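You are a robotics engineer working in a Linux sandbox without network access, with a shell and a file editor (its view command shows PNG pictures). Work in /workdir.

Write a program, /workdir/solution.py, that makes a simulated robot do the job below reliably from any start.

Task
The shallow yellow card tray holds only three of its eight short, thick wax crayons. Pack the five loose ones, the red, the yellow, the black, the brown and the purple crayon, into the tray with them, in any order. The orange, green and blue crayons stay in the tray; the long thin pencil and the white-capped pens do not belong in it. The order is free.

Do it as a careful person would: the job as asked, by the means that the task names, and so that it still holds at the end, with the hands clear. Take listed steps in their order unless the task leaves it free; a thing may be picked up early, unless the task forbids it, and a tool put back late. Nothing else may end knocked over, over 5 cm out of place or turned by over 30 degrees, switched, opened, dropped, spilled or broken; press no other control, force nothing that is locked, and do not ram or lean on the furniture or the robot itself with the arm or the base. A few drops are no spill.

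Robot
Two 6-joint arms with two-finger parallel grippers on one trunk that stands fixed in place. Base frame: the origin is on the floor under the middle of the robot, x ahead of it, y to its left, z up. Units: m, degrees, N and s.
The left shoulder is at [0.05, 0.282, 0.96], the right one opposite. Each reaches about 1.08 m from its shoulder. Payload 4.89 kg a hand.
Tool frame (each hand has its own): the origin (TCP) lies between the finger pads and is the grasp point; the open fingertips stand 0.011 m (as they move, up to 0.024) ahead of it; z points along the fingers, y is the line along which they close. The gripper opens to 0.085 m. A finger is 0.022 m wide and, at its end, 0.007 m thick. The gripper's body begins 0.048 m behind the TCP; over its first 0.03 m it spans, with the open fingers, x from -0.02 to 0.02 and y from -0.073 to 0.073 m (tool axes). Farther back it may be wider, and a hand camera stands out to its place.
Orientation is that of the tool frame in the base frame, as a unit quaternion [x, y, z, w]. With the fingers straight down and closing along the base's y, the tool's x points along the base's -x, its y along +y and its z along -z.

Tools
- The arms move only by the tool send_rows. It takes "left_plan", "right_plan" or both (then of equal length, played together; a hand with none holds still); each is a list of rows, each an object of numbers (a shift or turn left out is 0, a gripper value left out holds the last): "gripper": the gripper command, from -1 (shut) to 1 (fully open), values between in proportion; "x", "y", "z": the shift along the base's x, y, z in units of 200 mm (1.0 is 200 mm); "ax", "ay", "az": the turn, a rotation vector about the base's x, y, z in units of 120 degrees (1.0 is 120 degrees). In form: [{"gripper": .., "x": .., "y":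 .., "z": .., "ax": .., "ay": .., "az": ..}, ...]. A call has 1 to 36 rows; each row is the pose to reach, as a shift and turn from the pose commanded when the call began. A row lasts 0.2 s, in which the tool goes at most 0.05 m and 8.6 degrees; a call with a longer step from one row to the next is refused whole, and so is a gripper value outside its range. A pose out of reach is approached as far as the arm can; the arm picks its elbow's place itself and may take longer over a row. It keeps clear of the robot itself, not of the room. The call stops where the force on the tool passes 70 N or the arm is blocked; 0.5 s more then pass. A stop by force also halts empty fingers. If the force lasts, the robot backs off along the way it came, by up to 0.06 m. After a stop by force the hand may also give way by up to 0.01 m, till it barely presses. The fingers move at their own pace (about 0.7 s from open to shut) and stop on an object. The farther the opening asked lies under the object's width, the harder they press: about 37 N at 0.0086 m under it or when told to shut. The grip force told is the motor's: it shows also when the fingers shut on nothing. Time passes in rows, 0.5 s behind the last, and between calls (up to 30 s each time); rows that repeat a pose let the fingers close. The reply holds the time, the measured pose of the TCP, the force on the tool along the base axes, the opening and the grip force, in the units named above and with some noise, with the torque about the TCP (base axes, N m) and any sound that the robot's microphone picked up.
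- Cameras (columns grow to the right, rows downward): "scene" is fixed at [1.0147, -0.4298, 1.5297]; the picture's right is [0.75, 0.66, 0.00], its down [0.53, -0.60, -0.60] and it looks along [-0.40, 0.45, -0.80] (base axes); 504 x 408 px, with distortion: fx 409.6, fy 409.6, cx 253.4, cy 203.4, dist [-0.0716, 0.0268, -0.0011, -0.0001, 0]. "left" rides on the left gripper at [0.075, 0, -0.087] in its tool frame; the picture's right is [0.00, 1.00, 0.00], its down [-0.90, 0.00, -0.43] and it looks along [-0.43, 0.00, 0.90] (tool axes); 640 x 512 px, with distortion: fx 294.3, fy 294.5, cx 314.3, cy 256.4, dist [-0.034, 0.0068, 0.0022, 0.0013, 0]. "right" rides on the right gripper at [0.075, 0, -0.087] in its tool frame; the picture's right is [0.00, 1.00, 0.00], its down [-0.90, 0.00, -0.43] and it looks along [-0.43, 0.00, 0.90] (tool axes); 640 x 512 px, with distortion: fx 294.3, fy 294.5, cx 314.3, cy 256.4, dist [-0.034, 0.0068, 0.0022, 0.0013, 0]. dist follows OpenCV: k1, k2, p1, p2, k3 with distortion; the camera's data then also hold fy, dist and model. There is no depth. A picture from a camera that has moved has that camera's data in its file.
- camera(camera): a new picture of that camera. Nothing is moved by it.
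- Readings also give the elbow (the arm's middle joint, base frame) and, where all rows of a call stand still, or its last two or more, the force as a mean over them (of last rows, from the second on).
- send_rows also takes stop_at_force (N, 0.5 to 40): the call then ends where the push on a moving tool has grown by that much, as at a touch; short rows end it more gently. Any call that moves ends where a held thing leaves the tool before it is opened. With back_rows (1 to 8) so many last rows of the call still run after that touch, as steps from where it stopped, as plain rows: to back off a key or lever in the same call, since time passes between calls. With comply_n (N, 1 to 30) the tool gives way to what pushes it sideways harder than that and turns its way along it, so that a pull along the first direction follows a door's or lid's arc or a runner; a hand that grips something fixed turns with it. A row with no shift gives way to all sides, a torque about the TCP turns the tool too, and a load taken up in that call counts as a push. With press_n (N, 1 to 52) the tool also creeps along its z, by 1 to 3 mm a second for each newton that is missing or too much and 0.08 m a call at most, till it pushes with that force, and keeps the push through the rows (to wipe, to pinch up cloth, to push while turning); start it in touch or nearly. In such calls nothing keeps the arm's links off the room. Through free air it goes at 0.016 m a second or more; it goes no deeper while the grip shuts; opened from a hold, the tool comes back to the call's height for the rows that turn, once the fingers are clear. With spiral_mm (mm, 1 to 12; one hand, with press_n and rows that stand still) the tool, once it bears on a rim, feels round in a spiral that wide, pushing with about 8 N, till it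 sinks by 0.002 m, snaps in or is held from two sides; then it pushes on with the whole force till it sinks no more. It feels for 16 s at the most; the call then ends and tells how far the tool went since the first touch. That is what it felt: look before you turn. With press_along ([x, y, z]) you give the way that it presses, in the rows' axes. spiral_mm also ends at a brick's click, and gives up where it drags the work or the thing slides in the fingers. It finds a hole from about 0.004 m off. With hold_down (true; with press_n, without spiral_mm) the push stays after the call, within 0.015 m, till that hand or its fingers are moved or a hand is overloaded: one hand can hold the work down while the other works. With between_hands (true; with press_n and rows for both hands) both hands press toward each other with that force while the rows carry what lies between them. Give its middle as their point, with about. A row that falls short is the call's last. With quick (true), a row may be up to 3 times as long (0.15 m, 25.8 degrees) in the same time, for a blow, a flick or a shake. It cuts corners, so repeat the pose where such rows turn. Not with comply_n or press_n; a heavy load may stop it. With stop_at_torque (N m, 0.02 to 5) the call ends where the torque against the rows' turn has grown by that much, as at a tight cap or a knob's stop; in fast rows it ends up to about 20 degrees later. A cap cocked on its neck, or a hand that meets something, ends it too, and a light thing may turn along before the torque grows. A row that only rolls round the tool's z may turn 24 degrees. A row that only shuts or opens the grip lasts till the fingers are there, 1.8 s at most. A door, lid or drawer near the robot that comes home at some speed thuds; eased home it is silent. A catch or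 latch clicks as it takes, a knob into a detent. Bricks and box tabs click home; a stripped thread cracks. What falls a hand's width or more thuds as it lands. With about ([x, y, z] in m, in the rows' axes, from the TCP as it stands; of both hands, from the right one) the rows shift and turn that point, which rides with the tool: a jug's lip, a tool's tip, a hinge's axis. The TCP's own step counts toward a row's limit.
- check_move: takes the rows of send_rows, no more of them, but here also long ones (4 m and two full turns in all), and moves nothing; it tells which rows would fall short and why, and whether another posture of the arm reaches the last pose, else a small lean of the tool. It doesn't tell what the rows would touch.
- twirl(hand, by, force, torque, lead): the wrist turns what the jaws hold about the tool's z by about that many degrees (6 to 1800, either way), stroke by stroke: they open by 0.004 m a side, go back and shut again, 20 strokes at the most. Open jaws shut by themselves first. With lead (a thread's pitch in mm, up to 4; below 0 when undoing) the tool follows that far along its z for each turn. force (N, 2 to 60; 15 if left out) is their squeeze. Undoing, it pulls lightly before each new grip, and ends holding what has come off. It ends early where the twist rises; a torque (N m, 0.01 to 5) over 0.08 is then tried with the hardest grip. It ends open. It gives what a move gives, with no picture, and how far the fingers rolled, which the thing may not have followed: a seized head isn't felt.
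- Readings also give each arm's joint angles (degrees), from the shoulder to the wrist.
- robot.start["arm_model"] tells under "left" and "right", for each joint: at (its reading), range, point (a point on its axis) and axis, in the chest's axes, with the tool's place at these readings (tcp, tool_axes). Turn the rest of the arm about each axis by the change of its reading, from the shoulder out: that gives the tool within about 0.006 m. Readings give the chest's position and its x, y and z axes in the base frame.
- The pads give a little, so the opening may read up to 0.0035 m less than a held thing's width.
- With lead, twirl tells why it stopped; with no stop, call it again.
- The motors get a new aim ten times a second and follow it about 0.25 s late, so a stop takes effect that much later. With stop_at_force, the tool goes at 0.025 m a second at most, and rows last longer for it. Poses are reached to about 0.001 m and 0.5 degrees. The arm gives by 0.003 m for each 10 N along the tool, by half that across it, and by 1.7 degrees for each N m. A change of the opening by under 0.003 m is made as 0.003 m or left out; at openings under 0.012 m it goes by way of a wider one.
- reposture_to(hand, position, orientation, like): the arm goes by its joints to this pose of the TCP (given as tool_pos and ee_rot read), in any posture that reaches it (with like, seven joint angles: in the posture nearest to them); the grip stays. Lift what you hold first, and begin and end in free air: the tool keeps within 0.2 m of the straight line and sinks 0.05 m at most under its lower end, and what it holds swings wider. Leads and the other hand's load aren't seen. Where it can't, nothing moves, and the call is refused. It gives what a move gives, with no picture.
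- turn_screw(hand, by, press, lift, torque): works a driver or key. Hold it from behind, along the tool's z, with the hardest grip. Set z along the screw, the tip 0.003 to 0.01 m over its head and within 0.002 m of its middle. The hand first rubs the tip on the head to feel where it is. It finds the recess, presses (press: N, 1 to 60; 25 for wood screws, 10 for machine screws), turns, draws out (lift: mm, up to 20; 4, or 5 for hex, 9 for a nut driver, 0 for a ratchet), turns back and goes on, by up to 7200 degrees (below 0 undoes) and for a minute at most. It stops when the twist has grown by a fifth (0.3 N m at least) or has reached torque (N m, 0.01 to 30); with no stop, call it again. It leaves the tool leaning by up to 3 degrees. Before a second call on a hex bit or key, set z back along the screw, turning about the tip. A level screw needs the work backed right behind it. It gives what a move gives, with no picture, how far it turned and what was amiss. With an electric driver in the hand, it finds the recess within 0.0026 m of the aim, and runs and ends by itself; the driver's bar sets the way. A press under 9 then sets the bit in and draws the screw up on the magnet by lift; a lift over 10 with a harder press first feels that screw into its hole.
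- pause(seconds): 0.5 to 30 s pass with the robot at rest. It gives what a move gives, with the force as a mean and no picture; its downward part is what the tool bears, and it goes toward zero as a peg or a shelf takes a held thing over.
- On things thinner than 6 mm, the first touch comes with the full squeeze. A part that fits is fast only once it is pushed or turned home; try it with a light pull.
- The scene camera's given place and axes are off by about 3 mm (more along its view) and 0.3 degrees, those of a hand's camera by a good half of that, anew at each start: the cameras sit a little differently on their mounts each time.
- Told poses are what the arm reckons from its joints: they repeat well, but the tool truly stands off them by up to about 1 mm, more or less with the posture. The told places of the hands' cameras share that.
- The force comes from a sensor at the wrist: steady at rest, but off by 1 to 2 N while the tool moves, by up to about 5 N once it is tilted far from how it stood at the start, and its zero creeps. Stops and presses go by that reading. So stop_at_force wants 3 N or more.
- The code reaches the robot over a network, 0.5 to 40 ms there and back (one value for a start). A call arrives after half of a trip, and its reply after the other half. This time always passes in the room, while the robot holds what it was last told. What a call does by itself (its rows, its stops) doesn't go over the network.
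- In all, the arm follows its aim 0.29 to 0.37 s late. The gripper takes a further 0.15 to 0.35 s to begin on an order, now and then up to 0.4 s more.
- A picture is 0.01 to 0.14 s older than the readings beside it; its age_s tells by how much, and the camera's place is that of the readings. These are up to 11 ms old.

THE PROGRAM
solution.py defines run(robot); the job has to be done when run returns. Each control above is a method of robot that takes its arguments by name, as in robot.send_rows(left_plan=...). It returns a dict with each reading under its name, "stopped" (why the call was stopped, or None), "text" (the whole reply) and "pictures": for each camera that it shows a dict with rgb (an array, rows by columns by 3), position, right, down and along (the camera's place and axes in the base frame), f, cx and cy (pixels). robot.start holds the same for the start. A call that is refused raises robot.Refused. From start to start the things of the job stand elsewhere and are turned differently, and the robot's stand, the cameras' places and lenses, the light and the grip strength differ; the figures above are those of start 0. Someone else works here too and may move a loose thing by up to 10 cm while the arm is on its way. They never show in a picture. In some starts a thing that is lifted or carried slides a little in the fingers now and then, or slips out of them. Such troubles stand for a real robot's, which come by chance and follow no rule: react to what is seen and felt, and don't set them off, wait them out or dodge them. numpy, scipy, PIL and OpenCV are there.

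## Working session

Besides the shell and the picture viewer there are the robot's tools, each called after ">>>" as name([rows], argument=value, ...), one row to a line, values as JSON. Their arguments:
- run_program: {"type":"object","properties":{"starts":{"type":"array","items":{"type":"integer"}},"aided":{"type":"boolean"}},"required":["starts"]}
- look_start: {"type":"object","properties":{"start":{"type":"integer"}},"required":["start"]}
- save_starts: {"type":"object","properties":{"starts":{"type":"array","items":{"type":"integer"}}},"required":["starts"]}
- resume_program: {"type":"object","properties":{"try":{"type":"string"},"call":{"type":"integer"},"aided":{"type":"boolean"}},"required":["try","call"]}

Start 0 reads:
t: 0.0
left_tool_pos: [0.6657, 0.2409, 1.0083]
left_ee_rot: [0.001, 1.0, 0.0, 0.0]
left_wrist_force: [0.0, 0.0, 0.0]
left_torque: [0.0, 0.0, 0.0]
left_width: 0.0852
left_grip_force: 0.0
left_joint angles: [4.2, 19.4, 0.0, 87.0, 106.4, 90.0, 4.1]
left_elbow: [0.1998, 0.4031, 1.361]
right_tool_pos: [0.6017, -0.2451, 1.0537]
right_ee_rot: [0.0, 1.0, 0.0, 0.0]
right_wrist_force: [0.0, 0.0, 0.0]
right_torque: [0.0, 0.0, 0.0]
right_width: 0.0852
right_grip_force: 0.0
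right_joint angles: [4.3, 9.5, 0.0, 92.8, 102.3, 90.0, 4.3]
right_elbow: [0.1291, -0.408, 1.379]
chest position: [0.0, 0.0, 0.96]
chest axes: [[1.0, -0.0002, 0.0], [0.0002, 1.0, 0.0], [0.0, 0.0, 1.0]]
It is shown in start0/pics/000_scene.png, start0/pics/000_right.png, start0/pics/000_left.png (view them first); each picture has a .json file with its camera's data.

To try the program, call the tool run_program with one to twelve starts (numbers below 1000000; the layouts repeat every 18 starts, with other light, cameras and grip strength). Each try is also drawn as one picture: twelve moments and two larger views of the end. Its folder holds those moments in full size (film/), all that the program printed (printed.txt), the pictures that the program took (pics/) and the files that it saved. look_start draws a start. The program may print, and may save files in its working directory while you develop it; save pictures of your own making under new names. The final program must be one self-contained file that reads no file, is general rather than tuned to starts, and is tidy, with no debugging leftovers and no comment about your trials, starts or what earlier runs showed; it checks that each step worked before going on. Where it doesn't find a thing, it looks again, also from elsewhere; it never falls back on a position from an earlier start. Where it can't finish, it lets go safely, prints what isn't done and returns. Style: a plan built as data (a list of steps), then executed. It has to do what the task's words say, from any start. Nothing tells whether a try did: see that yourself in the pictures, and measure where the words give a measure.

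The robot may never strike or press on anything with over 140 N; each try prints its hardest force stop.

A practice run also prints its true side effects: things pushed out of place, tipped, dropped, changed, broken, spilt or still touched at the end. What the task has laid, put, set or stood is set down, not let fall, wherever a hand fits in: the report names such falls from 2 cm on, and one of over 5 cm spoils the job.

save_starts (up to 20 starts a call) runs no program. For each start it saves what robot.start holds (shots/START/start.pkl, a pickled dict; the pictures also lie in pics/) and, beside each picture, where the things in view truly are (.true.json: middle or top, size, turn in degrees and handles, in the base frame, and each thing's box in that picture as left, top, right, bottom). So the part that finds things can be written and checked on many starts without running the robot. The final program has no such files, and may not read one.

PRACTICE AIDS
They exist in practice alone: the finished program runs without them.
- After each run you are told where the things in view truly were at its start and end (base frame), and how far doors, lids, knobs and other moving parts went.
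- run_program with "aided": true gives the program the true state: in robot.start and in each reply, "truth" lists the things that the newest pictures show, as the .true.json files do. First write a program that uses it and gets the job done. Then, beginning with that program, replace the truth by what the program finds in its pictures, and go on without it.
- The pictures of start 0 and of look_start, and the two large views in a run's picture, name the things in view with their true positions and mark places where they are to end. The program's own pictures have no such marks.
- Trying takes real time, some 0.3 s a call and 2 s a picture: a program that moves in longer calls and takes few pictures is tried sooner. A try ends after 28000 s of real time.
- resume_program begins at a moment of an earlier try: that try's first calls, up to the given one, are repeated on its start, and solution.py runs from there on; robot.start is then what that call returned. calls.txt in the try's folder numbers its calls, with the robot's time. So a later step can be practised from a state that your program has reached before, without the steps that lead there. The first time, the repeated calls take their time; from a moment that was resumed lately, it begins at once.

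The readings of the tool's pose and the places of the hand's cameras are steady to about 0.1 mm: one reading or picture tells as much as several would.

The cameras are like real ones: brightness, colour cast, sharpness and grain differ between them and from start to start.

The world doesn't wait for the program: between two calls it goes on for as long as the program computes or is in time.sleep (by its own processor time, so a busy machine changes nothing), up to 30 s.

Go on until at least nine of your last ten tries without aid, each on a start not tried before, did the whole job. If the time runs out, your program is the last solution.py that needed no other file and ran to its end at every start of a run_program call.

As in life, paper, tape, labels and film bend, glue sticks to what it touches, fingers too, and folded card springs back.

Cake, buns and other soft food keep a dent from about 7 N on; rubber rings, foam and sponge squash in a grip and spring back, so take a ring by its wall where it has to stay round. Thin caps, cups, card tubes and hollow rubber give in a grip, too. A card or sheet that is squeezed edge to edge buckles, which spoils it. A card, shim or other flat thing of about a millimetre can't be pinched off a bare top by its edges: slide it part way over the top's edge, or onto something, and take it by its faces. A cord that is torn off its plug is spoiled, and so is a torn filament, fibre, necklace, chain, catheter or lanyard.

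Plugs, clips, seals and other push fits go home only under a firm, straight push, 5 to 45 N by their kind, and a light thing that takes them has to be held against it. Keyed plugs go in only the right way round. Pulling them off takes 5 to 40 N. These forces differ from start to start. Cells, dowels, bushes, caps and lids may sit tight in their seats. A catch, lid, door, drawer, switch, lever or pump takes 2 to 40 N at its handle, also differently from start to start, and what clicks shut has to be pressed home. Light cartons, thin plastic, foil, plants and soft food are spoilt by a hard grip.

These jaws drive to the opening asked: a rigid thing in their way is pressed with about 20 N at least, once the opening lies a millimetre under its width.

```bash
cd /workdir; ls -laR . | head -50; cat start0/pics/*.json; nproc; python3 -c "import cv2, scipy, numpy; print(cv2.__version__, scipy.__version__, numpy.__version__)"; pip list 2>/dev/null
```

```text
.:
total 16
drwxr-xr-x  4 agent agent 4096 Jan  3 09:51 .
drwxr-xr-x 22 root  root  4096 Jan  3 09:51 ..
drwxr-xr-x  2 agent agent 4096 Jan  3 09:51 pics
drwxr-xr-x  3 agent agent 4096 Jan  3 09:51 start0

./pics:
total 8
drwxr-xr-x 2 agent agent 4096 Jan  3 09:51 .
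drwxr-xr-x 4 agent agent 4096 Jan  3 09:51 ..

./start0:
total 12
drwxr-xr-x 3 agent agent 4096 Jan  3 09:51 .
drwxr-xr-x 4 agent agent 4096 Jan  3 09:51 ..
drwxr-xr-x 2 agent agent 4096 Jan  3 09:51 pics

./start0/pics:
total 1116
drwxr-xr-x 2 agent agent   4096 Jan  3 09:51 .
drwxr-xr-x 3 agent agent   4096 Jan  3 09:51 ..
-rw-r--r-- 1 agent agent    268 Jan  1  1970 000_left.json
-rw-r--r-- 1 agent agent 449687 Jan  1  1970 000_left.png
-rw-r--r-- 1 agent agent    272 Jan  1  1970 000_right.json
-rw-r--r-- 1 agent agent 357677 Jan  1  1970 000_right.png
-rw-r--r-- 1 agent agent    276 Jan  1  1970 000_scene.json
-rw-r--r-- 1 agent agent 309699 Jan  1  1970 000_scene.png
{"position": [0.5905, 0.2425, 1.0953], "right": [0.001, 1.0, 0.0003], "down": [0.902, -0.0011, 0.432], "along": [0.432, -0.0001, -0.902], "f": 294.3, "cx": 314.3, "cy": 256.4, "fy": 294.5, "dist": [-0.034, 0.0068, 0.0022, 0.0013, 0], "model": "radial", "age_s": 0.045}{"position": [0.5259, -0.2435, 1.1404], "right": [0.0003, 1.0, -0.0005], "down": [0.9018, -0.0, 0.4323], "along": [0.4323, -0.0006, -0.9018], "f": 294.3, "cx": 314.3, "cy": 256.4, "fy": 294.5, "dist": [-0.034, 0.0068, 0.0022, 0.0013, 0], "model": "radial", "age_s": 0.043}{"position": [1.0147, -0.4298, 1.5297], "right": [0.7513, 0.66, 0.0], "down": [0.5282, -0.6012, -0.5996], "along": [-0.3958, 0.4505, -0.8003], "f": 409.6, "cx": 253.4, "cy": 203.4, "fy": 409.6, "dist": [-0.0716, 0.0268, -0.0011, -0.0001, 0], "model": "radial", "age_s": 0.027}2
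4.12.0 1.16.1 2.3.5
```

View /workdir/start0/pics/000_scene.png

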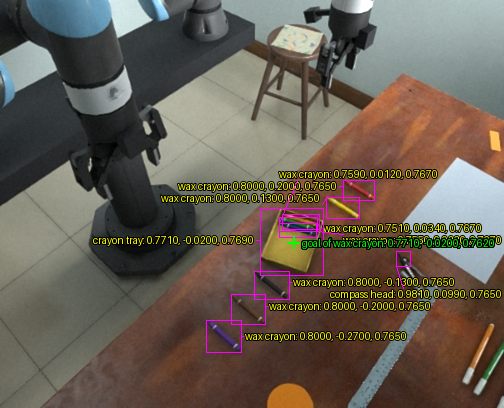

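View /workdir/start0/pics/000_right.png

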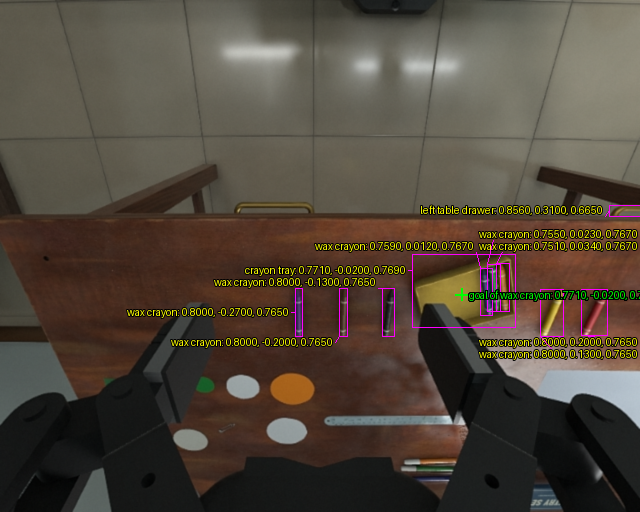

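View /workdir/start0/pics/000_left.png

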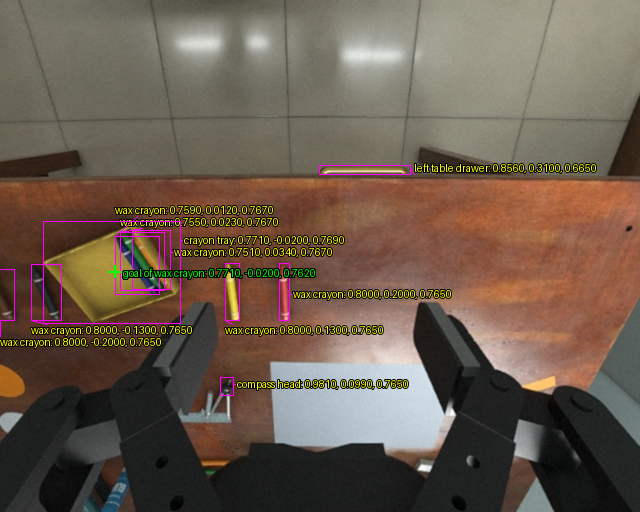

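>>> save_starts(starts=[0,1,2,3,4,5,6,7,8,9,10,11,12,13,14,15,16,17])

```text
shots/0: start.pkl, pics/000_scene.true.json, pics/000_right.true.json, pics/000_left.true.json
shots/1: start.pkl, pics/000_scene.true.json, pics/000_right.true.json, pics/000_left.true.json
shots/2: start.pkl, pics/000_scene.true.json, pics/000_right.true.json, pics/000_left.true.json
shots/3: start.pkl, pics/000_scene.true.json, pics/000_right.true.json, pics/000_left.true.json
shots/4: start.pkl, pics/000_scene.true.json, pics/000_right.true.json, pics/000_left.true.json
shots/5: start.pkl, pics/000_scene.true.json, pics/000_right.true.json, pics/000_left.true.json
shots/6: start.pkl, pics/000_scene.true.json, pics/000_right.true.json, pics/000_left.true.json
shots/7: start.pkl, pics/000_scene.true.json, pics/000_right.true.json, pics/000_left.true.json
shots/8: start.pkl, pics/000_scene.true.json, pics/000_right.true.json, pics/000_left.true.json
shots/9: start.pkl, pics/000_scene.true.json, pics/000_right.true.json, pics/000_left.true.json
shots/10: start.pkl, pics/000_scene.true.json, pics/000_right.true.json, pics/000_left.true.json
shots/11: start.pkl, pics/000_scene.true.json, pics/000_right.true.json, pics/000_left.true.json
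shots/12: start.pkl, pics/000_scene.true.json, pics/000_right.true.json, pics/000_left.true.json
shots/13: start.pkl, pics/000_scene.true.json, pics/000_right.true.json, pics/000_left.true.json
shots/14: start.pkl, pics/000_scene.true.json, pics/000_right.true.json, pics/000_left.true.json
shots/15: start.pkl, pics/000_scene.true.json, pics/000_right.true.json, pics/000_left.true.json
shots/16: start.pkl, pics/000_scene.true.json, pics/000_right.true.json, pics/000_left.true.json
shots/17: start.pkl, pics/000_scene.true.json, pics/000_right.true.json, pics/000_left.true.json
```

```bash
cd /workdir; ls shots/0 shots/0/pics; cat shots/0/pics/000_scene.true.json; echo; python3 -c "
import pickle
s=pickle.load(open('shots/0/start.pkl','rb'))
for k,v in s.items():
    if k=='pictures':
        for c,p in v.items(): print(c,{a:(b if a!='rgb' else b.shape) for a,b in p.items()})
    else: print(k,repr(v))
"
```

```text
shots/0:
pics
start.pkl

shots/0/pics:
000_left.json
000_left.png
000_left.true.json
000_right.json
000_right.png
000_right.true.json
000_scene.json
000_scene.png
000_scene.true.json
{"time_s": 0.0, "things": [{"name": "wax crayon", "centre": [0.8, 0.2, 0.765], "size": [0.01, 0.01, 0.086], "yaw": -90.0, "tilt": 90, "foot_top_z": [0.76, 0.77], "box": [343, 180, 374, 200]}, {"name": "crayon tray inside", "top": [0.771, -0.02, 0.762], "size": [0.126, 0.092], "yaw": -70.0}, {"name": "wax crayon", "centre": [0.8, 0.13, 0.765], "size": [0.01, 0.01, 0.086], "yaw": -90.0, "tilt": 90, "foot_top_z": [0.76, 0.77], "box": [326, 197, 359, 218]}, {"name": "wax crayon", "centre": [0.8, -0.13, 0.765], "size": [0.01, 0.01, 0.086], "yaw": -90.0, "tilt": 90, "foot_top_z": [0.76, 0.77], "box": [254, 271, 289, 299]}, {"name": "wax crayon", "centre": [0.8, -0.2, 0.765], "size": [0.01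, 0.01, 0.086], "yaw": -90.0, "tilt": 90, "foot_top_z": [0.76, 0.77], "box": [231, 294, 265, 324]}, {"name": "wax crayon", "centre": [0.8, -0.27, 0.765], "size": [0.01, 0.01, 0.086], "yaw": -90.0, "tilt": 90, "foot_top_z": [0.76, 0.77], "box": [206, 320, 241, 352]}, {"name": "wax crayon", "centre": [0.751, 0.034, 0.767], "size": [0.01, 0.01, 0.086], "yaw": -70.0, "tilt": 90, "foot_top_z": [0.762, 0.772], "box": [282, 214, 319, 229]}, {"name": "wax crayon", "centre": [0.755, 0.023, 0.767], "size": [0.01, 0.01, 0.086], "yaw": 110.0, "tilt": 90, "foot_top_z": [0.762, 0.772], "box": [279, 217, 317, 231]}, {"name": "wax crayon", "centre": [0.759, 0.012, 0.767], "size": [0.01, 0.01, 0.086], "yaw": -70.0, "tilt": 90, "foot_top_z": [0.762, 0.772], "box": [279, 223, 316, 237]}, {"name": "crayon tray", "centre": [0.771, -0.02, 0.769], "size": [0.135, 0.1, 0.018], "yaw": -70.0, "tilt": 0, "foot_top_z": [0.76, 0.778], "box": [260, 208, 323, 275]}, {"name": "left table drawer", "centre": [0.856, 0.31, 0.665], "handles": [[0.653, 0.31, 0.682]], "moves": "slides", "axis": [-1.0, 0.0, 0.0], "now": 0.0, "shut_open": [0.0, 0.3]}, {"name": "compass head", "centre": [0.981, 0.099, 0.765], "moves": "turns", "axis": [0.04, 0.05, 1.0], "pivot": [0.981, 0.099, 0.765], "now": 11.8, "shut_open": [0.0, 48.0], "box": [396, 251, 410, 266]}]}
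stopped None
text 't: 0.0\nleft_tool_pos: [0.6657, 0.2409, 1.0083]\nleft_ee_rot: [0.001, 1.0, 0.0, 0.0]\nleft_wrist_force: [0.0, 0.0, 0.0]\nleft_torque: [0.0, 0.0, 0.0]\nleft_width: 0.0852\nleft_grip_force: 0.0\nleft_joint angles: [4.2, 19.4, 0.0, 87.0, 106.4, 90.0, 4.1]\nleft_elbow: [0.1998, 0.4031, 1.361]\nright_tool_pos: [0.6017, -0.2451, 1.0537]\nright_ee_rot: [0.0, 1.0, 0.0, 0.0]\nright_wrist_force: [0.0, 0.0, 0.0]\nright_torque: [0.0, 0.0, 0.0]\nright_width: 0.0852\nright_grip_force: 0.0\nright_joint angles: [4.3, 9.5, 0.0, 92.8, 102.3, 90.0, 4.3]\nright_elbow: [0.1291, -0.408, 1.379]\nchest position: [0.0, 0.0, 0.96]\nchest axes: [[1.0, -0.0002, 0.0], [0.0002, 1.0, 0.0], [0.0, 0.0, 1.0]]'
t 0.0
left_tool_pos [0.6657, 0.2409, 1.0083]
left_ee_rot [0.001, 1.0, 0.0, 0.0]
left_wrist_force [0.0, 0.0, 0.0]
left_torque [0.0, 0.0, 0.0]
left_width 0.0852
left_grip_force 0.0
left_joint angles [4.2, 19.4, 0.0, 87.0, 106.4, 90.0, 4.1]
left_elbow [0.1998, 0.4031, 1.361]
right_tool_pos [0.6017, -0.2451, 1.0537]
right_ee_rot [0.0, 1.0, 0.0, 0.0]
right_wrist_force [0.0, 0.0, 0.0]
right_torque [0.0, 0.0, 0.0]
right_width 0.0852
right_grip_force 0.0
right_joint angles [4.3, 9.5, 0.0, 92.8, 102.3, 90.0, 4.3]
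right_elbow [0.1291, -0.408, 1.379]
chest position [0.0, 0.0, 0.96]
chest axes [[1.0, -0.0002, 0.0], [0.0002, 1.0, 0.0], [0.0, 0.0, 1.0]]
scene {'position': array([ 1.0147, -0.4298,  1.5297]), 'right': array([0.7513, 0.66  , 0.    ]), 'down': array([ 0.5282, -0.6012, -0.5996]), 'along': array([-0.3958,  0.4505, -0.8003]), 'f': 409.6, 'cx': 253.4, 'cy': 203.4, 'fy': 409.6, 'dist': array([-0.0716,  0.0268, -0.0011, -0.0001,  0.    ]), 'model': 'radial', 'age_s': 0.027, 'rgb': (408, 504, 3)}
right {'position': array([ 0.5259, -0.2435,  1.1404]), 'right': array([ 3.e-04,  1.e+00, -5.e-04]), 'down': array([ 0.9018, -0.    ,  0.4323]), 'along': array([ 4.323e-01, -6.000e-04, -9.018e-01]), 'f': 294.3, 'cx': 314.3, 'cy': 256.4, 'fy': 294.5, 'dist': array([-0.034 ,  0.0068,  0.0022,  0.0013,  0.    ]), 'model': 'radial', 'age_s': 0.043, 'rgb': (512, 640, 3)}
left {'position': array([0.5905, 0.2425, 1.0953]), 'right': array([1.e-03, 1.e+00, 3.e-04]), 'down': array([ 0.902 , -0.0011,  0.432 ]), 'along': array([ 4.32e-01, -1.00e-04, -9.02e-01]), 'f': 294.3, 'cx': 314.3, 'cy': 256.4, 'fy': 294.5, 'dist': array([-0.034 ,  0.0068,  0.0022,  0.0013,  0.    ]), 'model': 'radial', 'age_s': 0.045, 'rgb': (512, 640, 3)}
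arm_model {'left': {'at': [4.19, 19.38, 0.0, 87.0, 106.39, 90.03, 4.14], 'range': [[-170.0, 170.0], [-95.0, 112.0], [0.0, 0.0], [2.0, 164.0], [-66.0, 273.0], [-170.0, 170.0], [-175.0, 175.0]], 'point': [[0.06, 0.42, 0.0], [0.0499, 0.2824, 0.0], [0.0499, 0.2824, 0.0], [0.2001, 0.4027, 0.4009], [0.5752, 0.3752, 0.2903], [0.5659, 0.2486, 0.2903], [0.6657, 0.2413, 0.1903]], 'axis': [[0.0, 0.0, -1.0], [0.0731, 0.9973, 0.0], [0.0, 0.0, 0.0], [0.0731, 0.9973, 0.0], [-0.0731, -0.9973, 0.0], [0.9973, -0.0731, 0.0], [-0.0001, -0.0005, 1.0]], 'slides': [False, False, False, False, False, False, False], 'tcp': [0.6657, 0.2414, 0.0483], 'tool_axes': [[-1.0, 0.001, -0.0001], [0.001, 1.0, 0.0005], [0.0001, 0.0005, -1.0]]}, 'right': {'at': [4.31, 9.51, 0.0, 92.78, 102.3, 90.0, 4.32], 'range': [[-170.0, 170.0], [-95.0, 112.0], [0.0, 0.0], [2.0, 164.0], [-66.0, 273.0], [-170.0, 170.0], [-175.0, 175.0]], 'point': [[0.06, -0.42, 0.0], [0.0496, -0.2824, 0.0], [0.0496, -0.2824, 0.0], [0.1295, -0.4077, 0.4192], [0.5114, -0.379, 0.3357], [0.5019, -0.2523, 0.3357], [0.6016, -0.2448, 0.2358]], 'axis': [[0.0, 0.0, 1.0], [-0.0751, 0.9972, 0.0], [0.0, 0.0, 0.0], [-0.0751, 0.9972, 0.0], [0.0751, -0.9972, 0.0], [-0.9972, -0.0751, -0.0003], [0.0003, 0.0, -1.0]], 'slides': [False, False, False, False, False, False, False], 'tcp': [0.6016, -0.2448, 0.0937], 'tool_axes': [[-1.0, 0.0001, -0.0003], [0.0001, 1.0, 0.0], [0.0003, 0.0, -1.0]]}}
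```

```bash
cd /workdir; python3 -c "
import json,pickle
for i in range(18):
    s=pickle.load(open(f'shots/{i}/start.pkl','rb'))
    print('---',i,s['left_tool_pos'],s['right_tool_pos'],s['pictures']['scene']['position'], s.get('chest position'))
    seen={}
    for c in ['scene','left','right']:
        t=json.load(open(f'shots/{i}/pics/000_{c}.true.json'))
        if isinstance(t,dict): t=t.get('things',t)
        for o in t:
            o=dict(o); o.pop('box',None)
            seen[json.dumps(o)]=1
    for k in seen: print(k)
" | head -120
```

```text
--- 0 [0.6657, 0.2409, 1.0083] [0.6017, -0.2451, 1.0537] [ 1.0147 -0.4298  1.5297] [0.0, 0.0, 0.96]
{"name": "wax crayon", "centre": [0.8, 0.2, 0.765], "size": [0.01, 0.01, 0.086], "yaw": -90.0, "tilt": 90, "foot_top_z": [0.76, 0.77]}
{"name": "crayon tray inside", "top": [0.771, -0.02, 0.762], "size": [0.126, 0.092], "yaw": -70.0}
{"name": "wax crayon", "centre": [0.8, 0.13, 0.765], "size": [0.01, 0.01, 0.086], "yaw": -90.0, "tilt": 90, "foot_top_z": [0.76, 0.77]}
{"name": "wax crayon", "centre": [0.8, -0.13, 0.765], "size": [0.01, 0.01, 0.086], "yaw": -90.0, "tilt": 90, "foot_top_z": [0.76, 0.77]}
{"name": "wax crayon", "centre": [0.8, -0.2, 0.765], "size": [0.01, 0.01, 0.086], "yaw": -90.0, "tilt": 90, "foot_top_z": [0.76, 0.77]}
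{"name": "wax crayon", "centre": [0.8, -0.27, 0.765], "size": [0.01, 0.01, 0.086], "yaw": -90.0, "tilt": 90, "foot_top_z": [0.76, 0.77]}
{"name": "wax crayon", "centre": [0.751, 0.034, 0.767], "size": [0.01, 0.01, 0.086], "yaw": -70.0, "tilt": 90, "foot_top_z": [0.762, 0.772]}
{"name": "wax crayon", "centre": [0.755, 0.023, 0.767], "size": [0.01, 0.01, 0.086], "yaw": 110.0, "tilt": 90, "foot_top_z": [0.762, 0.772]}
{"name": "wax crayon", "centre": [0.759, 0.012, 0.767], "size": [0.01, 0.01, 0.086], "yaw": -70.0, "tilt": 90, "foot_top_z": [0.762, 0.772]}
{"name": "crayon tray", "centre": [0.771, -0.02, 0.769], "size": [0.135, 0.1, 0.018], "yaw": -70.0, "tilt": 0, "foot_top_z": [0.76, 0.778]}
{"name": "left table drawer", "centre": [0.856, 0.31, 0.665], "handles": [[0.653, 0.31, 0.682]], "moves": "slides", "axis": [-1.0, 0.0, 0.0], "now": 0.0, "shut_open": [0.0, 0.3]}
{"name": "compass head", "centre": [0.981, 0.099, 0.765], "moves": "turns", "axis": [0.04, 0.05, 1.0], "pivot": [0.981, 0.099, 0.765], "now": 11.8, "shut_open": [0.0, 48.0]}
--- 1 [0.6174, 0.2657, 1.0394] [0.6895, -0.354, 1.0033] [0.96   0.4116 1.5575] [0.0001, 0.0001, 0.9601]
{"name": "wax crayon", "centre": [0.8, 0.25, 0.765], "size": [0.01, 0.01, 0.086], "yaw": -90.0, "tilt": 90, "foot_top_z": [0.76, 0.77]}
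{"name": "crayon tray inside", "top": [0.851, 0.028, 0.762], "size": [0.126, 0.092], "yaw": 108.0}
{"name": "wax crayon", "centre": [0.8, 0.18, 0.765], "size": [0.01, 0.01, 0.086], "yaw": -90.0, "tilt": 90, "foot_top_z": [0.76, 0.77]}
{"name": "wax crayon", "centre": [0.8, -0.08, 0.765], "size": [0.01, 0.01, 0.086], "yaw": -90.0, "tilt": 90, "foot_top_z": [0.76, 0.77]}
{"name": "wax crayon", "centre": [0.8, -0.15, 0.765], "size": [0.01, 0.01, 0.086], "yaw": -90.0, "tilt": 90, "foot_top_z": [0.76, 0.77]}
{"name": "wax crayon", "centre": [0.8, -0.22, 0.765], "size": [0.01, 0.01, 0.086], "yaw": -90.0, "tilt": 90, "foot_top_z": [0.76, 0.77]}
{"name": "small paper disc", "centre": [0.965, -0.397, 0.76], "corners": [[0.983, -0.407, 0.76], [0.974, -0.379, 0.76], [0.952, -0.382, 0.76], [0.956, -0.415, 0.76]], "top_z": 0.76, "own_corners": [[0.945, -0.396, 0.76], [0.963, -0.417, 0.76], [0.985, -0.399, 0.76], [0.967, -0.377, 0.76]], "lies_open": 1.0}
{"name": "medium paper disc", "centre": [0.97, -0.325, 0.76], "corners": [[0.993, -0.344, 0.76], [0.983, -0.298, 0.76], [0.947, -0.306, 0.76], [0.95, -0.349, 0.76]], "top_z": 0.76, "own_corners": [[0.943, -0.313, 0.76], [0.957, -0.353, 0.76], [0.997, -0.338, 0.76], [0.983, -0.298, 0.76]], "lies_open": 1.0}
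{"name": "right table drawer", "centre": [0.856, -0.26, 0.665], "handles": [[0.653, -0.26, 0.682]], "moves": "slides", "axis": [-1.0, 0.0, 0.0], "now": 0.0, "shut_open": [0.0, 0.3]}
{"name": "large paper disc", "centre": [0.975, -0.235, 0.76], "corners": [[1.014, -0.246, 0.76], [0.995, -0.201, 0.76], [0.936, -0.225, 0.76], [0.965, -0.274, 0.76]], "top_z": 0.76, "own_corners": [[0.947, -0.207, 0.76], [0.947, -0.263, 0.76], [1.003, -0.263, 0.76], [1.004, -0.207, 0.76]], "lies_open": 1.0}
{"name": "ribbon", "centre": [0.995, -0.473, 0.761], "corners": [[1.05, -0.463, 0.76], [0.937, -0.46, 0.76], [0.939, -0.481, 0.76], [1.052, -0.484, 0.76]], "top_z": 0.763, "own_corners": [[0.937, -0.46, 0.76], [0.939, -0.481, 0.76], [1.052, -0.484, 0.76], [1.05, -0.463, 0.76]], "lies_open": 1.0}
{"name": "ribbon", "centre": [1.0, -0.525, 0.761], "corners": [[1.056, -0.519, 0.76], [0.944, -0.509, 0.76], [0.945, -0.53, 0.76], [1.056, -0.541, 0.76]], "top_z": 0.763, "own_corners": [[0.944, -0.509, 0.76], [0.945, -0.53, 0.76], [1.056, -0.541, 0.76], [1.056, -0.519, 0.76]], "lies_open": 1.0}
{"name": "crayon tray", "centre": [0.851, 0.028, 0.769], "size": [0.135, 0.1, 0.018], "yaw": 108.0, "tilt": 0, "foot_top_z": [0.76, 0.778]}
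{"name": "wax crayon", "centre": [0.869, -0.027, 0.767], "size": [0.01, 0.01, 0.086], "yaw": 108.0, "tilt": 90, "foot_top_z": [0.762, 0.772]}
--- 2 [0.6465, 0.3311, 1.0592] [0.5822, -0.3112, 1.0723] [ 0.9393 -0.661   1.3868] [0.0001, 0.0001, 0.96]
{"name": "wax crayon", "centre": [0.8, 0.25, 0.765], "size": [0.01, 0.01, 0.086], "yaw": -90.0, "tilt": 90, "foot_top_z": [0.76, 0.77]}
{"name": "crayon tray inside", "top": [0.857, 0.048, 0.762], "size": [0.126, 0.092], "yaw": -115.0}
{"name": "wax crayon", "centre": [0.8, 0.18, 0.765], "size": [0.01, 0.01, 0.086], "yaw": -90.0, "tilt": 90, "foot_top_z": [0.76, 0.77]}
{"name": "wax crayon", "centre": [0.8, -0.08, 0.765], "size": [0.01, 0.01, 0.086], "yaw": -90.0, "tilt": 90, "foot_top_z": [0.76, 0.77]}
{"name": "wax crayon", "centre": [0.8, -0.15, 0.765], "size": [0.01, 0.01, 0.086], "yaw": -90.0, "tilt": 90, "foot_top_z": [0.76, 0.77]}
{"name": "wax crayon", "centre": [0.8, -0.22, 0.765], "size": [0.01, 0.01, 0.086], "yaw": -90.0, "tilt": 90, "foot_top_z": [0.76, 0.77]}
{"name": "wax crayon", "centre": [0.877, 0.089, 0.767], "size": [0.01, 0.01, 0.086], "yaw": 65.0, "tilt": 90, "foot_top_z": [0.762, 0.772]}
{"name": "wax crayon", "centre": [0.881, 0.101, 0.767], "size": [0.01, 0.01, 0.086], "yaw": -115.0, "tilt": 90, "foot_top_z": [0.762, 0.772]}
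{"name": "left table drawer", "centre": [0.856, 0.36, 0.665], "handles": [[0.653, 0.36, 0.682]], "moves": "slides", "axis": [-1.0, 0.0, 0.0], "now": 0.0, "shut_open": [0.0, 0.3]}
{"name": "wax crayon", "centre": [0.871, 0.079, 0.767], "size": [0.01, 0.01, 0.086], "yaw": -115.0, "tilt": 90, "foot_top_z": [0.762, 0.772]}
--- 3 [0.5217, 0.2986, 1.0675] [0.6609, -0.2393, 1.0681] [ 1.1285 -0.3305  1.4904] [-0.0001, -0.0, 0.9601]
{"name": "wax crayon", "centre": [0.75, 0.3, 0.765], "size": [0.01, 0.01, 0.086], "yaw": -90.0, "tilt": 90, "foot_top_z": [0.76, 0.77]}
{"name": "crayon tray inside", "top": [0.806, 0.124, 0.762], "size": [0.126, 0.092], "yaw": 31.0}
{"name": "wax crayon", "centre": [0.75, 0.23, 0.765], "size": [0.01, 0.01, 0.086], "yaw": -90.0, "tilt": 90, "foot_top_z": [0.76, 0.77]}
{"name": "wax crayon", "centre": [0.75, -0.03, 0.765], "size": [0.01, 0.01, 0.086], "yaw": -90.0, "tilt": 90, "foot_top_z": [0.76, 0.77]}
{"name": "wax crayon", "centre": [0.75, -0.1, 0.765], "size": [0.01, 0.01, 0.086], "yaw": -90.0, "tilt": 90, "foot_top_z": [0.76, 0.77]}
{"name": "wax crayon", "centre": [0.75, -0.17, 0.765], "size": [0.01, 0.01, 0.086], "yaw": -90.0, "tilt": 90, "foot_top_z": [0.76, 0.77]}
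{"name": "medium paper disc", "centre": [0.92, -0.275, 0.76], "corners": [[0.943, -0.294, 0.76], [0.933, -0.248, 0.76], [0.897, -0.256, 0.76], [0.9, -0.299, 0.76]], "top_z": 0.76, "own_corners": [[0.893, -0.263, 0.76], [0.907, -0.303, 0.76], [0.947, -0.288, 0.76], [0.933, -0.248, 0.76]], "lies_open": 1.0}
{"name": "large paper disc", "centre": [0.925, -0.185, 0.76], "corners": [[0.964, -0.196, 0.76], [0.945, -0.151, 0.76], [0.886, -0.175, 0.76], [0.915, -0.224, 0.76]], "top_z": 0.76, "own_corners": [[0.897, -0.157, 0.76], [0.897, -0.213, 0.76], [0.953, -0.213, 0.76], [0.954, -0.157, 0.76]], "lies_open": 1.0}
{"name": "small paper disc", "centre": [0.915, -0.347, 0.76], "corners": [[0.933, -0.357, 0.76], [0.924, -0.329, 0.76], [0.902, -0.332, 0.76], [0.906, -0.365, 0.76]], "top_z": 0.76, "own_corners": [[0.895, -0.345, 0.76], [0.913, -0.367, 0.76], [0.935, -0.349, 0.76], [0.917, -0.327, 0.76]], "lies_open": 1.0}
{"name": "right table drawer", "centre": [0.806, -0.21, 0.665], "handles": [[0.603, -0.21, 0.682]], "moves": "slides", "axis": [-1.0, 0.0, 0.0], "now": 0.0, "shut_open": [0.0, 0.3]}
{"name": "wax crayon", "centre": [0.756, 0.094, 0.767], "size": [0.01, 0.01, 0.086], "yaw": 31.0, "tilt": 90, "foot_top_z": [0.762, 0.772]}
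{"name": "wax crayon", "centre": [0.777, 0.106, 0.767], "size": [0.01, 0.01, 0.086], "yaw": 31.0, "tilt": 90, "foot_top_z": [0.762, 0.772]}
{"name": "wax crayon", "centre": [0.766, 0.101, 0.767], "size": [0.01, 0.01, 0.086], "yaw": -149.0, "tilt": 90, "foot_top_z": [0.762, 0.772]}
--- 4 [0.6132, 0.3234, 1.0224] [0.6349, -0.1635, 1.0566] [1.2422 0.452  1.4034] [0.0, -0.0002, 0.96]
{"name": "wax crayon", "centre": [0.85, 0.3, 0.765], "size": [0.01, 0.01, 0.086], "yaw": -90.0, "tilt": 90, "foot_top_z": [0.76, 0.77]}
{"name": "crayon tray inside", "top": [0.851, 0.124, 0.762], "size": [0.126, 0.092], "yaw": 24.0}
{"name": "wax crayon", "centre": [0.85, 0.23, 0.765], "size": [0.01, 0.01, 0.086], "yaw": -90.0, "tilt": 90, "foot_top_z": [0.76, 0.77]}
{"name": "wax crayon", "centre": [0.85, -0.03, 0.765], "size": [0.01, 0.01, 0.086], "yaw": -90.0, "tilt": 90, "foot_top_z": [0.76, 0.77]}
{"name": "wax crayon", "centre": [0.85, -0.1, 0.765], "size": [0.01, 0.01, 0.086], "yaw": -90.0, "tilt": 90, "foot_top_z": [0.76, 0.77]}
{"name": "wax crayon", "centre": [0.85, -0.17, 0.765], "size": [0.01, 0.01, 0.086], "yaw": -90.0, "tilt": 90, "foot_top_z": [0.76, 0.77]}
{"name": "wax crayon", "centre": [0.798, 0.1, 0.767], "size": [0.01, 0.01, 0.086], "yaw": 24.0, "tilt": 90, "foot_top_z": [0.762, 0.772]}
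{"name": "wax crayon", "centre": [0.82, 0.11, 0.767], "size": [0.01, 0.01, 0.086], "yaw": 24.0, "tilt": 90, "foot_top_z": [0.762, 0.772]}
{"name": "wax crayon", "centre": [0.809, 0.105, 0.767], "size": [0.01, 0.01, 0.086], "yaw": -156.0, "tilt": 90, "foot_top_z": [0.762, 0.772]}
{"name": "crayon tray", "centre": [0.851, 0.124, 0.769], "size": [0.135, 0.1, 0.018], "yaw": 24.0, "tilt": 0, "foot_top_z": [0.76, 0.778]}
--- 5 [0.6413, 0.224, 1.0653] [0.603, -0.2725, 1.0976] [ 1.2486 -0.0305  1.4878] [0.0, 0.0001, 0.96]
{"name": "wax crayon", "centre": [0.8, 0.25, 0.765], "size": [0.01, 0.01, 0.086], "yaw": -90.0, "tilt": 90, "foot_top_z": [0.76, 0.77]}
{"name": "crayon tray inside", "top": [0.758, -0.002, 0.762], "size": [0.126, 0.092], "yaw": -1.0}
{"name": "wax crayon", "centre": [0.8, 0.18, 0.765], "size": [0.01, 0.01, 0.086], "yaw": -90.0, "tilt": 90, "foot_top_z": [0.76, 0.77]}
{"name": "wax crayon", "centre": [0.8, -0.08, 0.765], "size": [0.01, 0.01, 0.086], "yaw": -90.0, "tilt": 90, "foot_top_z": [0.76, 0.77]}
{"name": "wax crayon", "centre": [0.8, -0.15, 0.765], "size": [0.01, 0.01, 0.086], "yaw": -90.0, "tilt": 90, "foot_top_z": [0.76, 0.77]}
{"name": "wax crayon", "centre": [0.8, -0.22, 0.765], "size": [0.01, 0.01, 0.086], "yaw": -90.0, "tilt": 90, "foot_top_z": [0.76, 0.77]}
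{"name": "wax crayon", "centre": [0.7, -0.001, 0.767], "size": [0.01, 0.01, 0.086], "yaw": -1.0, "tilt": 90, "foot_top_z": [0.762, 0.772]}
{"name": "wax crayon", "centre": [0.724, -0.002, 0.767], "size": [0.01, 0.01, 0.086], "yaw": -1.0, "tilt": 90, "foot_top_z": [0.762, 0.772]}
{"name": "wax crayon", "centre": [0.712, -0.001, 0.767], "size": [0.01, 0.01, 0.086], "yaw": 179.0, "tilt": 90, "foot_top_z": [0.762, 0.772]}
{"name": "crayon tray", "centre": [0.758, -0.002, 0.769], "size": [0.135, 0.1, 0.018], "yaw": -1.0, "tilt": 0, "foot_top_z": [0.76, 0.778]}
--- 6 [0.5171, 0.2162, 1.0959] [0.693, -0.3705, 1.0118] [0.7364 0.4618 1.5971] [-0.0001, 0.0001, 0.96]
{"name": "wax crayon", "centre": [0.85, 0.25, 0.765], "size": [0.01, 0.01, 0.086], "yaw": -90.0, "tilt": 90, "foot_top_z": [0.76, 0.77]}
{"name": "crayon tray inside", "top": [0.916, 0.056, 0.762], "size": [0.126, 0.092], "yaw": 76.0}
{"name": "wax crayon", "centre": [0.85, 0.18, 0.765], "size": [0.01, 0.01, 0.086], "yaw": -90.0, "tilt": 90, "foot_top_z": [0.76, 0.77]}
{"name": "wax crayon", "centre": [0.85, -0.08, 0.765], "size": [0.01, 0.01, 0.086], "yaw": -90.0, "tilt": 90, "foot_top_z": [0.76, 0.77]}
{"name": "wax crayon", "centre": [0.85, -0.15, 0.765], "size": [0.01, 0.01, 0.086], "yaw": -90.0, "tilt": 90, "foot_top_z": [0.76, 0.77]}
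{"name": "wax crayon", "centre": [0.85, -0.22, 0.765], "size": [0.01, 0.01, 0.086], "yaw": -90.0, "tilt": 90, "foot_top_z": [0.76, 0.77]}
{"name": "small paper disc", "centre": [1.015, -0.397, 0.76], "corners": [[1.033, -0.407, 0.76], [1.024, -0.379, 0.76], [1.002, -0.382, 0.76], [1.006, -0.415, 0.76]], "top_z": 0.76, "own_corners": [[0.995, -0.396, 0.76], [1.013, -0.417, 0.76], [1.035, -0.399, 0.76], [1.017, -0.377, 0.76]], "lies_open": 1.0}
{"name": "medium paper disc", "centre": [1.02, -0.325, 0.76], "corners": [[1.043, -0.344, 0.76], [1.033, -0.298, 0.76], [0.997, -0.306, 0.76], [1.0, -0.349, 0.76]], "top_z": 0.76, "own_corners": [[0.993, -0.313, 0.76], [1.007, -0.353, 0.76], [1.047, -0.338, 0.76], [1.033, -0.298, 0.76]], "lies_open": 1.0}
{"name": "right table drawer", "centre": [0.906, -0.26, 0.665], "handles": [[0.703, -0.26, 0.682]], "moves": "slides", "axis": [-1.0, 0.0, 0.0], "now": 0.0, "shut_open": [0.0, 0.3]}
{"name": "large paper disc", "centre": [1.025, -0.235, 0.76], "corners": [[1.064, -0.246, 0.76], [1.045, -0.201, 0.76], [0.986, -0.225, 0.76], [1.015, -0.274, 0.76]], "top_z": 0.76, "own_corners": [[0.997, -0.207, 0.76], [0.997, -0.263, 0.76], [1.053, -0.263, 0.76], [1.054, -0.207, 0.76]], "lies_open": 1.0}
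{"name": "ribbon", "centre": [1.045, -0.473, 0.761], "corners": [[1.1, -0.463, 0.76], [0.987, -0.46, 0.76], [0.989, -0.481, 0.76], [1.102, -0.484, 0.76]], "top_z": 0.763, "own_corners": [[0.987, -0.46, 0.76], [0.989, -0.481, 0.76], [1.102, -0.484, 0.76], [1.1, -0.463, 0.76]], "lies_open": 1.0}
--- 7 [0.6142, 0.2199, 1.0209] [0.5852, -0.2966, 1.0476] [ 1.0156 -0.4714  1.5386] [0.0001, 0.0, 0.96]
{"name": "wax crayon", "centre": [0.8, 0.25, 0.765], "size": [0.01, 0.01, 0.086], "yaw": -90.0, "tilt": 90, "foot_top_z": [0.76, 0.77]}
{"name": "crayon tray inside", "top": [0.888, 0.054, 0.762], "size": [0.126, 0.092], "yaw": -11.0}
{"name": "wax crayon", "centre": [0.8, 0.18, 0.765], "size": [0.01, 0.01, 0.086], "yaw": -90.0, "tilt": 90, "foot_top_z": [0.76, 0.77]}
{"name": "wax crayon", "centre": [0.8, -0.08, 0.765], "size": [0.01, 0.01, 0.086], "yaw": -90.0, "tilt": 90, "foot_top_z": [0.76, 0.77]}
{"name": "wax crayon", "centre": [0.8, -0.15, 0.765], "size": [0.01, 0.01, 0.086], "yaw": -90.0, "tilt": 90, "foot_top_z": [0.76, 0.77]}
{"name": "wax crayon", "centre": [0.8, -0.22, 0.765], "size": [0.01, 0.01, 0.086], "yaw": -90.0, "tilt": 90, "foot_top_z": [0.76, 0.77]}
{"name": "wax crayon", "centre": [0.831, 0.064, 0.767], "size": [0.01, 0.01, 0.086], "yaw": -11.0, "tilt": 90, "foot_top_z": [0.762, 0.772]}
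{"name": "wax crayon", "centre": [0.843, 0.063, 0.767], "size": [0.01, 0.01, 0.086], "yaw": 169.0, "tilt": 90, "foot_top_z": [0.762, 0.772]}
{"name": "wax crayon", "centre": [0.855, 0.06, 0.767], "size": [0.01, 0.01, 0.086], "yaw": -11.0, "tilt": 90, "foot_top_z": [0.762, 0.772]}
{"name": "crayon tray", "centre": [0.888, 0.054, 0.769], "size": [0.135, 0.1, 0.018], "yaw": -11.0, "tilt": 0, "foot_top_z": [0.76, 0.778]}
--- 8 [0.5587, 0.2721, 1.0114] [0.5036, -0.2465, 1.0814] [ 1.0961 -0.2268  1.5789] [0.0001, 0.0001, 0.9601]
{"name": "wax crayon", "centre": [0.8, 0.25, 0.765], "size": [0.01, 0.01, 0.086], "yaw": -90.0, "tilt": 90, "foot_top_z": [0.76, 0.77]}
{"name": "crayon tray inside", "top": [0.819, 0.083, 0.762], "size": [0.126, 0.092], "yaw": 95.0}
{"name": "wax crayon", "centre": [0.8, 0.18, 0.765], "size": [0.01, 0.01, 0.086], "yaw": -90.0, "tilt": 90, "foot_top_z": [0.76, 0.77]}
{"name": "wax crayon", "centre": [0.8, -0.08, 0.765], "size": [0.01, 0.01, 0.086], "yaw": -90.0, "tilt": 90, "foot_top_z": [0.76, 0.77]}
{"name": "wax crayon", "centre": [0.8, -0.15, 0.765], "size": [0.01, 0.01, 0.086], "yaw": -90.0, "tilt": 90, "foot_top_z": [0.76, 0.77]}
{"name": "wax crayon", "centre": [0.8, -0.22, 0.765], "size": [0.01, 0.01, 0.086], "yaw": -90.0, "tilt": 90, "foot_top_z": [0.76, 0.77]}
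{"name": "crayon tray", "centre": [0.819, 0.083, 0.769], "size": [0.135, 0.1, 0.018], "yaw": 95.0, "tilt": 0, "foot_top_z": [0.76, 0.778]}
{"name": "wax crayon", "centre": [0.822, 0.049, 0.767], "size": [0.01, 0.01, 0.086], "yaw": 95.0, "tilt": 90, "foot_top_z": [0.762, 0.772]}
{"name": "wax crayon", "centre": [0.823, 0.037, 0.767], "size": [0.01, 0.01, 0.086], "yaw": -85.0, "tilt": 90, "foot_top_z": [0.762, 0.772]}
{"name": "wax crayon", "centre": [0.824, 0.025, 0.767], "size": [0.01, 0.01, 0.086], "yaw": 95.0, "tilt": 90, "foot_top_z": [0.762, 0.772]}
--- 9 [0.5792, 0.2442, 1.0141] [0.5211, -0.208, 1.0734] [ 1.2094 -0.2474  1.5308] [0.0, -0.0001, 0.9601]
{"name": "wax crayon", "centre": [0.85, 0.2, 0.765], "size": [0.01, 0.01, 0.086], "yaw": -90.0, "tilt": 90, "foot_top_z": [0.76, 0.77]}
{"name": "crayon tray inside", "top": [0.866, -0.023, 0.762], "size": [0.126, 0.092], "yaw": -159.0}
{"name": "wax crayon", "centre": [0.85, 0.13, 0.765], "size": [0.01, 0.01, 0.086], "yaw": -90.0, "tilt": 90, "foot_top_z": [0.76, 0.77]}
{"name": "wax crayon", "centre": [0.85, -0.13, 0.765], "size": [0.01, 0.01, 0.086], "yaw": -90.0, "tilt": 90, "foot_top_z": [0.76, 0.77]}
{"name": "wax crayon", "centre": [0.85, -0.2, 0.765], "size": [0.01, 0.01, 0.086], "yaw": -90.0, "tilt": 90, "foot_top_z": [0.76, 0.77]}
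{"name": "wax crayon", "centre": [0.85, -0.27, 0.765], "size": [0.01, 0.01, 0.086], "yaw": -90.0, "tilt": 90, "foot_top_z": [0.76, 0.77]}
--- 10 [0.5683, 0.2393, 0.998] [0.5331, -0.1721, 1.0665] [ 1.316  -0.1751  1.3891] [0.0001, -0.0001, 0.9599]
{"name": "wax crayon", "centre": [0.8, 0.25, 0.765], "size": [0.01, 0.01, 0.086], "yaw": -90.0, "tilt": 90, "foot_top_z": [0.76, 0.77]}
{"name": "crayon tray inside", "top": [0.877, 0.053, 0.762], "size": [0.126, 0.092], "yaw": 75.0}
{"name": "wax crayon", "centre": [0.8, 0.18, 0.765], "size": [0.01, 0.01, 0.086], "yaw": -90.0, "tilt": 90, "foot_top_z": [0.76, 0.77]}Exception ignored on flushing sys.stdout:
BrokenPipeError: [Errno 32] Broken pipe
```

```bash
cd /workdir; mkdir -p dev; cat > dev/mont.py <<'E'
import pickle,numpy as np,cv2,sys
for cam in ['scene','left','right']:
  for half in range(2):
    ims=[]
    for i in range(half*9,half*9+9):
        s=pickle.load(open(f'shots/{i}/start.pkl','rb'))
        im=s['pictures'][cam]['rgb'][:,:,::-1].copy()
        im=cv2.resize(im,(640,512))
        cv2.putText(im,str(i),(5,25),0,0.9,(0,255,255),2)
        ims.append(im)
    M=np.vstack([np.hstack(ims[r*3:r*3+3]) for r in range(3)])
    cv2.imwrite(f'dev/m_{cam}{half}.jpg',M,[1,92])
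E
python3 dev/mont.py; python3 -c "
import json,pickle
for i in range(18):
    s=pickle.load(open(f'shots/{i}/start.pkl','rb'))
    cr=set();tr=None
    for c in ['scene','left','right']:
        t=json.load(open(f'shots/{i}/pics/000_{c}.true.json'))['things']
        for o in t:
            if o['name']=='wax crayon' and o['centre'][2]<0.766 or o['name']=='wax crayon' and o['yaw']==-90: cr.add(tuple(o['centre']))
            if o['name']=='crayon tray inside': tr=o
    print(i,tr['top'],tr['size'],tr['yaw'],sorted(cr), {c:(s['pictures'][c]['rgb'].shape,s['pictures'][c]['f']) for c in s['pictures']})
"
```

```text
0 [0.771, -0.02, 0.762] [0.126, 0.092] -70.0 [(0.8, -0.27, 0.765), (0.8, -0.2, 0.765), (0.8, -0.13, 0.765), (0.8, 0.13, 0.765), (0.8, 0.2, 0.765)] {'scene': ((408, 504, 3), 409.6), 'right': ((512, 640, 3), 294.3), 'left': ((512, 640, 3), 294.3)}
1 [0.851, 0.028, 0.762] [0.126, 0.092] 108.0 [(0.8, -0.22, 0.765), (0.8, -0.15, 0.765), (0.8, -0.08, 0.765), (0.8, 0.18, 0.765), (0.8, 0.25, 0.765)] {'scene': ((408, 504, 3), 407.3), 'right': ((512, 640, 3), 294.3), 'left': ((512, 640, 3), 294.3)}
2 [0.857, 0.048, 0.762] [0.126, 0.092] -115.0 [(0.8, -0.22, 0.765), (0.8, -0.15, 0.765), (0.8, -0.08, 0.765), (0.8, 0.18, 0.765), (0.8, 0.25, 0.765)] {'scene': ((408, 504, 3), 441.7), 'right': ((512, 640, 3), 294.3), 'left': ((512, 640, 3), 294.3)}
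3 [0.806, 0.124, 0.762] [0.126, 0.092] 31.0 [(0.75, -0.17, 0.765), (0.75, -0.1, 0.765), (0.75, -0.03, 0.765), (0.75, 0.23, 0.765), (0.75, 0.3, 0.765)] {'scene': ((408, 504, 3), 438.6), 'right': ((512, 640, 3), 294.3), 'left': ((512, 640, 3), 294.3)}
4 [0.851, 0.124, 0.762] [0.126, 0.092] 24.0 [(0.85, -0.17, 0.765), (0.85, -0.1, 0.765), (0.85, -0.03, 0.765), (0.85, 0.23, 0.765), (0.85, 0.3, 0.765)] {'scene': ((408, 504, 3), 439.4), 'right': ((512, 640, 3), 294.3), 'left': ((512, 640, 3), 294.3)}
5 [0.758, -0.002, 0.762] [0.126, 0.092] -1.0 [(0.8, -0.22, 0.765), (0.8, -0.15, 0.765), (0.8, -0.08, 0.765), (0.8, 0.18, 0.765), (0.8, 0.25, 0.765)] {'scene': ((408, 504, 3), 457.7), 'right': ((512, 640, 3), 294.3), 'left': ((512, 640, 3), 294.3)}
6 [0.916, 0.056, 0.762] [0.126, 0.092] 76.0 [(0.85, -0.22, 0.765), (0.85, -0.15, 0.765), (0.85, -0.08, 0.765), (0.85, 0.18, 0.765), (0.85, 0.25, 0.765)] {'scene': ((408, 504, 3), 429.5), 'right': ((512, 640, 3), 294.3), 'left': ((512, 640, 3), 294.3)}
7 [0.888, 0.054, 0.762] [0.126, 0.092] -11.0 [(0.8, -0.22, 0.765), (0.8, -0.15, 0.765), (0.8, -0.08, 0.765), (0.8, 0.18, 0.765), (0.8, 0.25, 0.765)] {'scene': ((408, 504, 3), 461.7), 'right': ((512, 640, 3), 294.3), 'left': ((512, 640, 3), 294.3)}
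8 [0.819, 0.083, 0.762] [0.126, 0.092] 95.0 [(0.8, -0.22, 0.765), (0.8, -0.15, 0.765), (0.8, -0.08, 0.765), (0.8, 0.18, 0.765), (0.8, 0.25, 0.765)] {'scene': ((408, 504, 3), 435.4), 'right': ((512, 640, 3), 294.3), 'left': ((512, 640, 3), 294.3)}
9 [0.866, -0.023, 0.762] [0.126, 0.092] -159.0 [(0.85, -0.27, 0.765), (0.85, -0.2, 0.765), (0.85, -0.13, 0.765), (0.85, 0.13, 0.765), (0.85, 0.2, 0.765)] {'scene': ((408, 504, 3), 445.5), 'right': ((512, 640, 3), 294.3), 'left': ((512, 640, 3), 294.3)}
10 [0.877, 0.053, 0.762] [0.126, 0.092] 75.0 [(0.8, -0.22, 0.765), (0.8, -0.15, 0.765), (0.8, -0.08, 0.765), (0.8, 0.18, 0.765), (0.8, 0.25, 0.765)] {'scene': ((408, 504, 3), 491.2), 'right': ((512, 640, 3), 294.3), 'left': ((512, 640, 3), 294.3)}
11 [0.777, 0.039, 0.762] [0.126, 0.092] -35.0 [(0.75, -0.22, 0.765), (0.75, -0.15, 0.765), (0.75, -0.08, 0.765), (0.75, 0.18, 0.765), (0.75, 0.25, 0.765)] {'scene': ((408, 504, 3), 419.8), 'right': ((512, 640, 3), 294.3), 'left': ((512, 640, 3), 294.3)}
12 [0.774, 0.028, 0.762] [0.126, 0.092] -69.0 [(0.8, -0.22, 0.765), (0.8, -0.15, 0.765), (0.8, -0.08, 0.765), (0.8, 0.18, 0.765), (0.8, 0.25, 0.765)] {'scene': ((408, 504, 3), 457.7), 'right': ((512, 640, 3), 294.3), 'left': ((512, 640, 3), 294.3)}
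13 [0.775, 0.109, 0.762] [0.126, 0.092] -30.0 [(0.8, -0.17, 0.765), (0.8, -0.1, 0.765), (0.8, -0.03, 0.765), (0.8, 0.23, 0.765), (0.8, 0.3, 0.765)] {'scene': ((408, 504, 3), 494.3), 'right': ((512, 640, 3), 294.3), 'left': ((512, 640, 3), 294.3)}
14 [0.758, 0.035, 0.762] [0.126, 0.092] -168.0 [(0.85, -0.22, 0.765), (0.85, -0.15, 0.765), (0.85, -0.08, 0.765), (0.85, 0.18, 0.765), (0.85, 0.25, 0.765)] {'scene': ((408, 504, 3), 399.5), 'right': ((512, 640, 3), 294.3), 'left': ((512, 640, 3), 294.3)}
15 [0.753, -0.016, 0.762] [0.126, 0.092] -106.0 [(0.8, -0.27, 0.765), (0.8, -0.2, 0.765), (0.8, -0.13, 0.765), (0.8, 0.13, 0.765), (0.8, 0.2, 0.765)] {'scene': ((408, 504, 3), 411.0), 'right': ((512, 640, 3), 294.3), 'left': ((512, 640, 3), 294.3)}
16 [0.776, 0.045, 0.762] [0.126, 0.092] -108.0 [(0.85, -0.22, 0.765), (0.85, -0.15, 0.765), (0.85, -0.08, 0.765), (0.85, 0.18, 0.765), (0.85, 0.25, 0.765)] {'scene': ((408, 504, 3), 395.7), 'right': ((512, 640, 3), 294.3), 'left': ((512, 640, 3), 294.3)}
17 [0.912, 0.016, 0.762] [0.126, 0.092] 74.0 [(0.85, -0.22, 0.765), (0.85, -0.15, 0.765), (0.85, -0.08, 0.765), (0.85, 0.18, 0.765), (0.85, 0.25, 0.765)] {'scene': ((408, 504, 3), 414.7), 'right': ((512, 640, 3), 294.3), 'left': ((512, 640, 3), 294.3)}
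```

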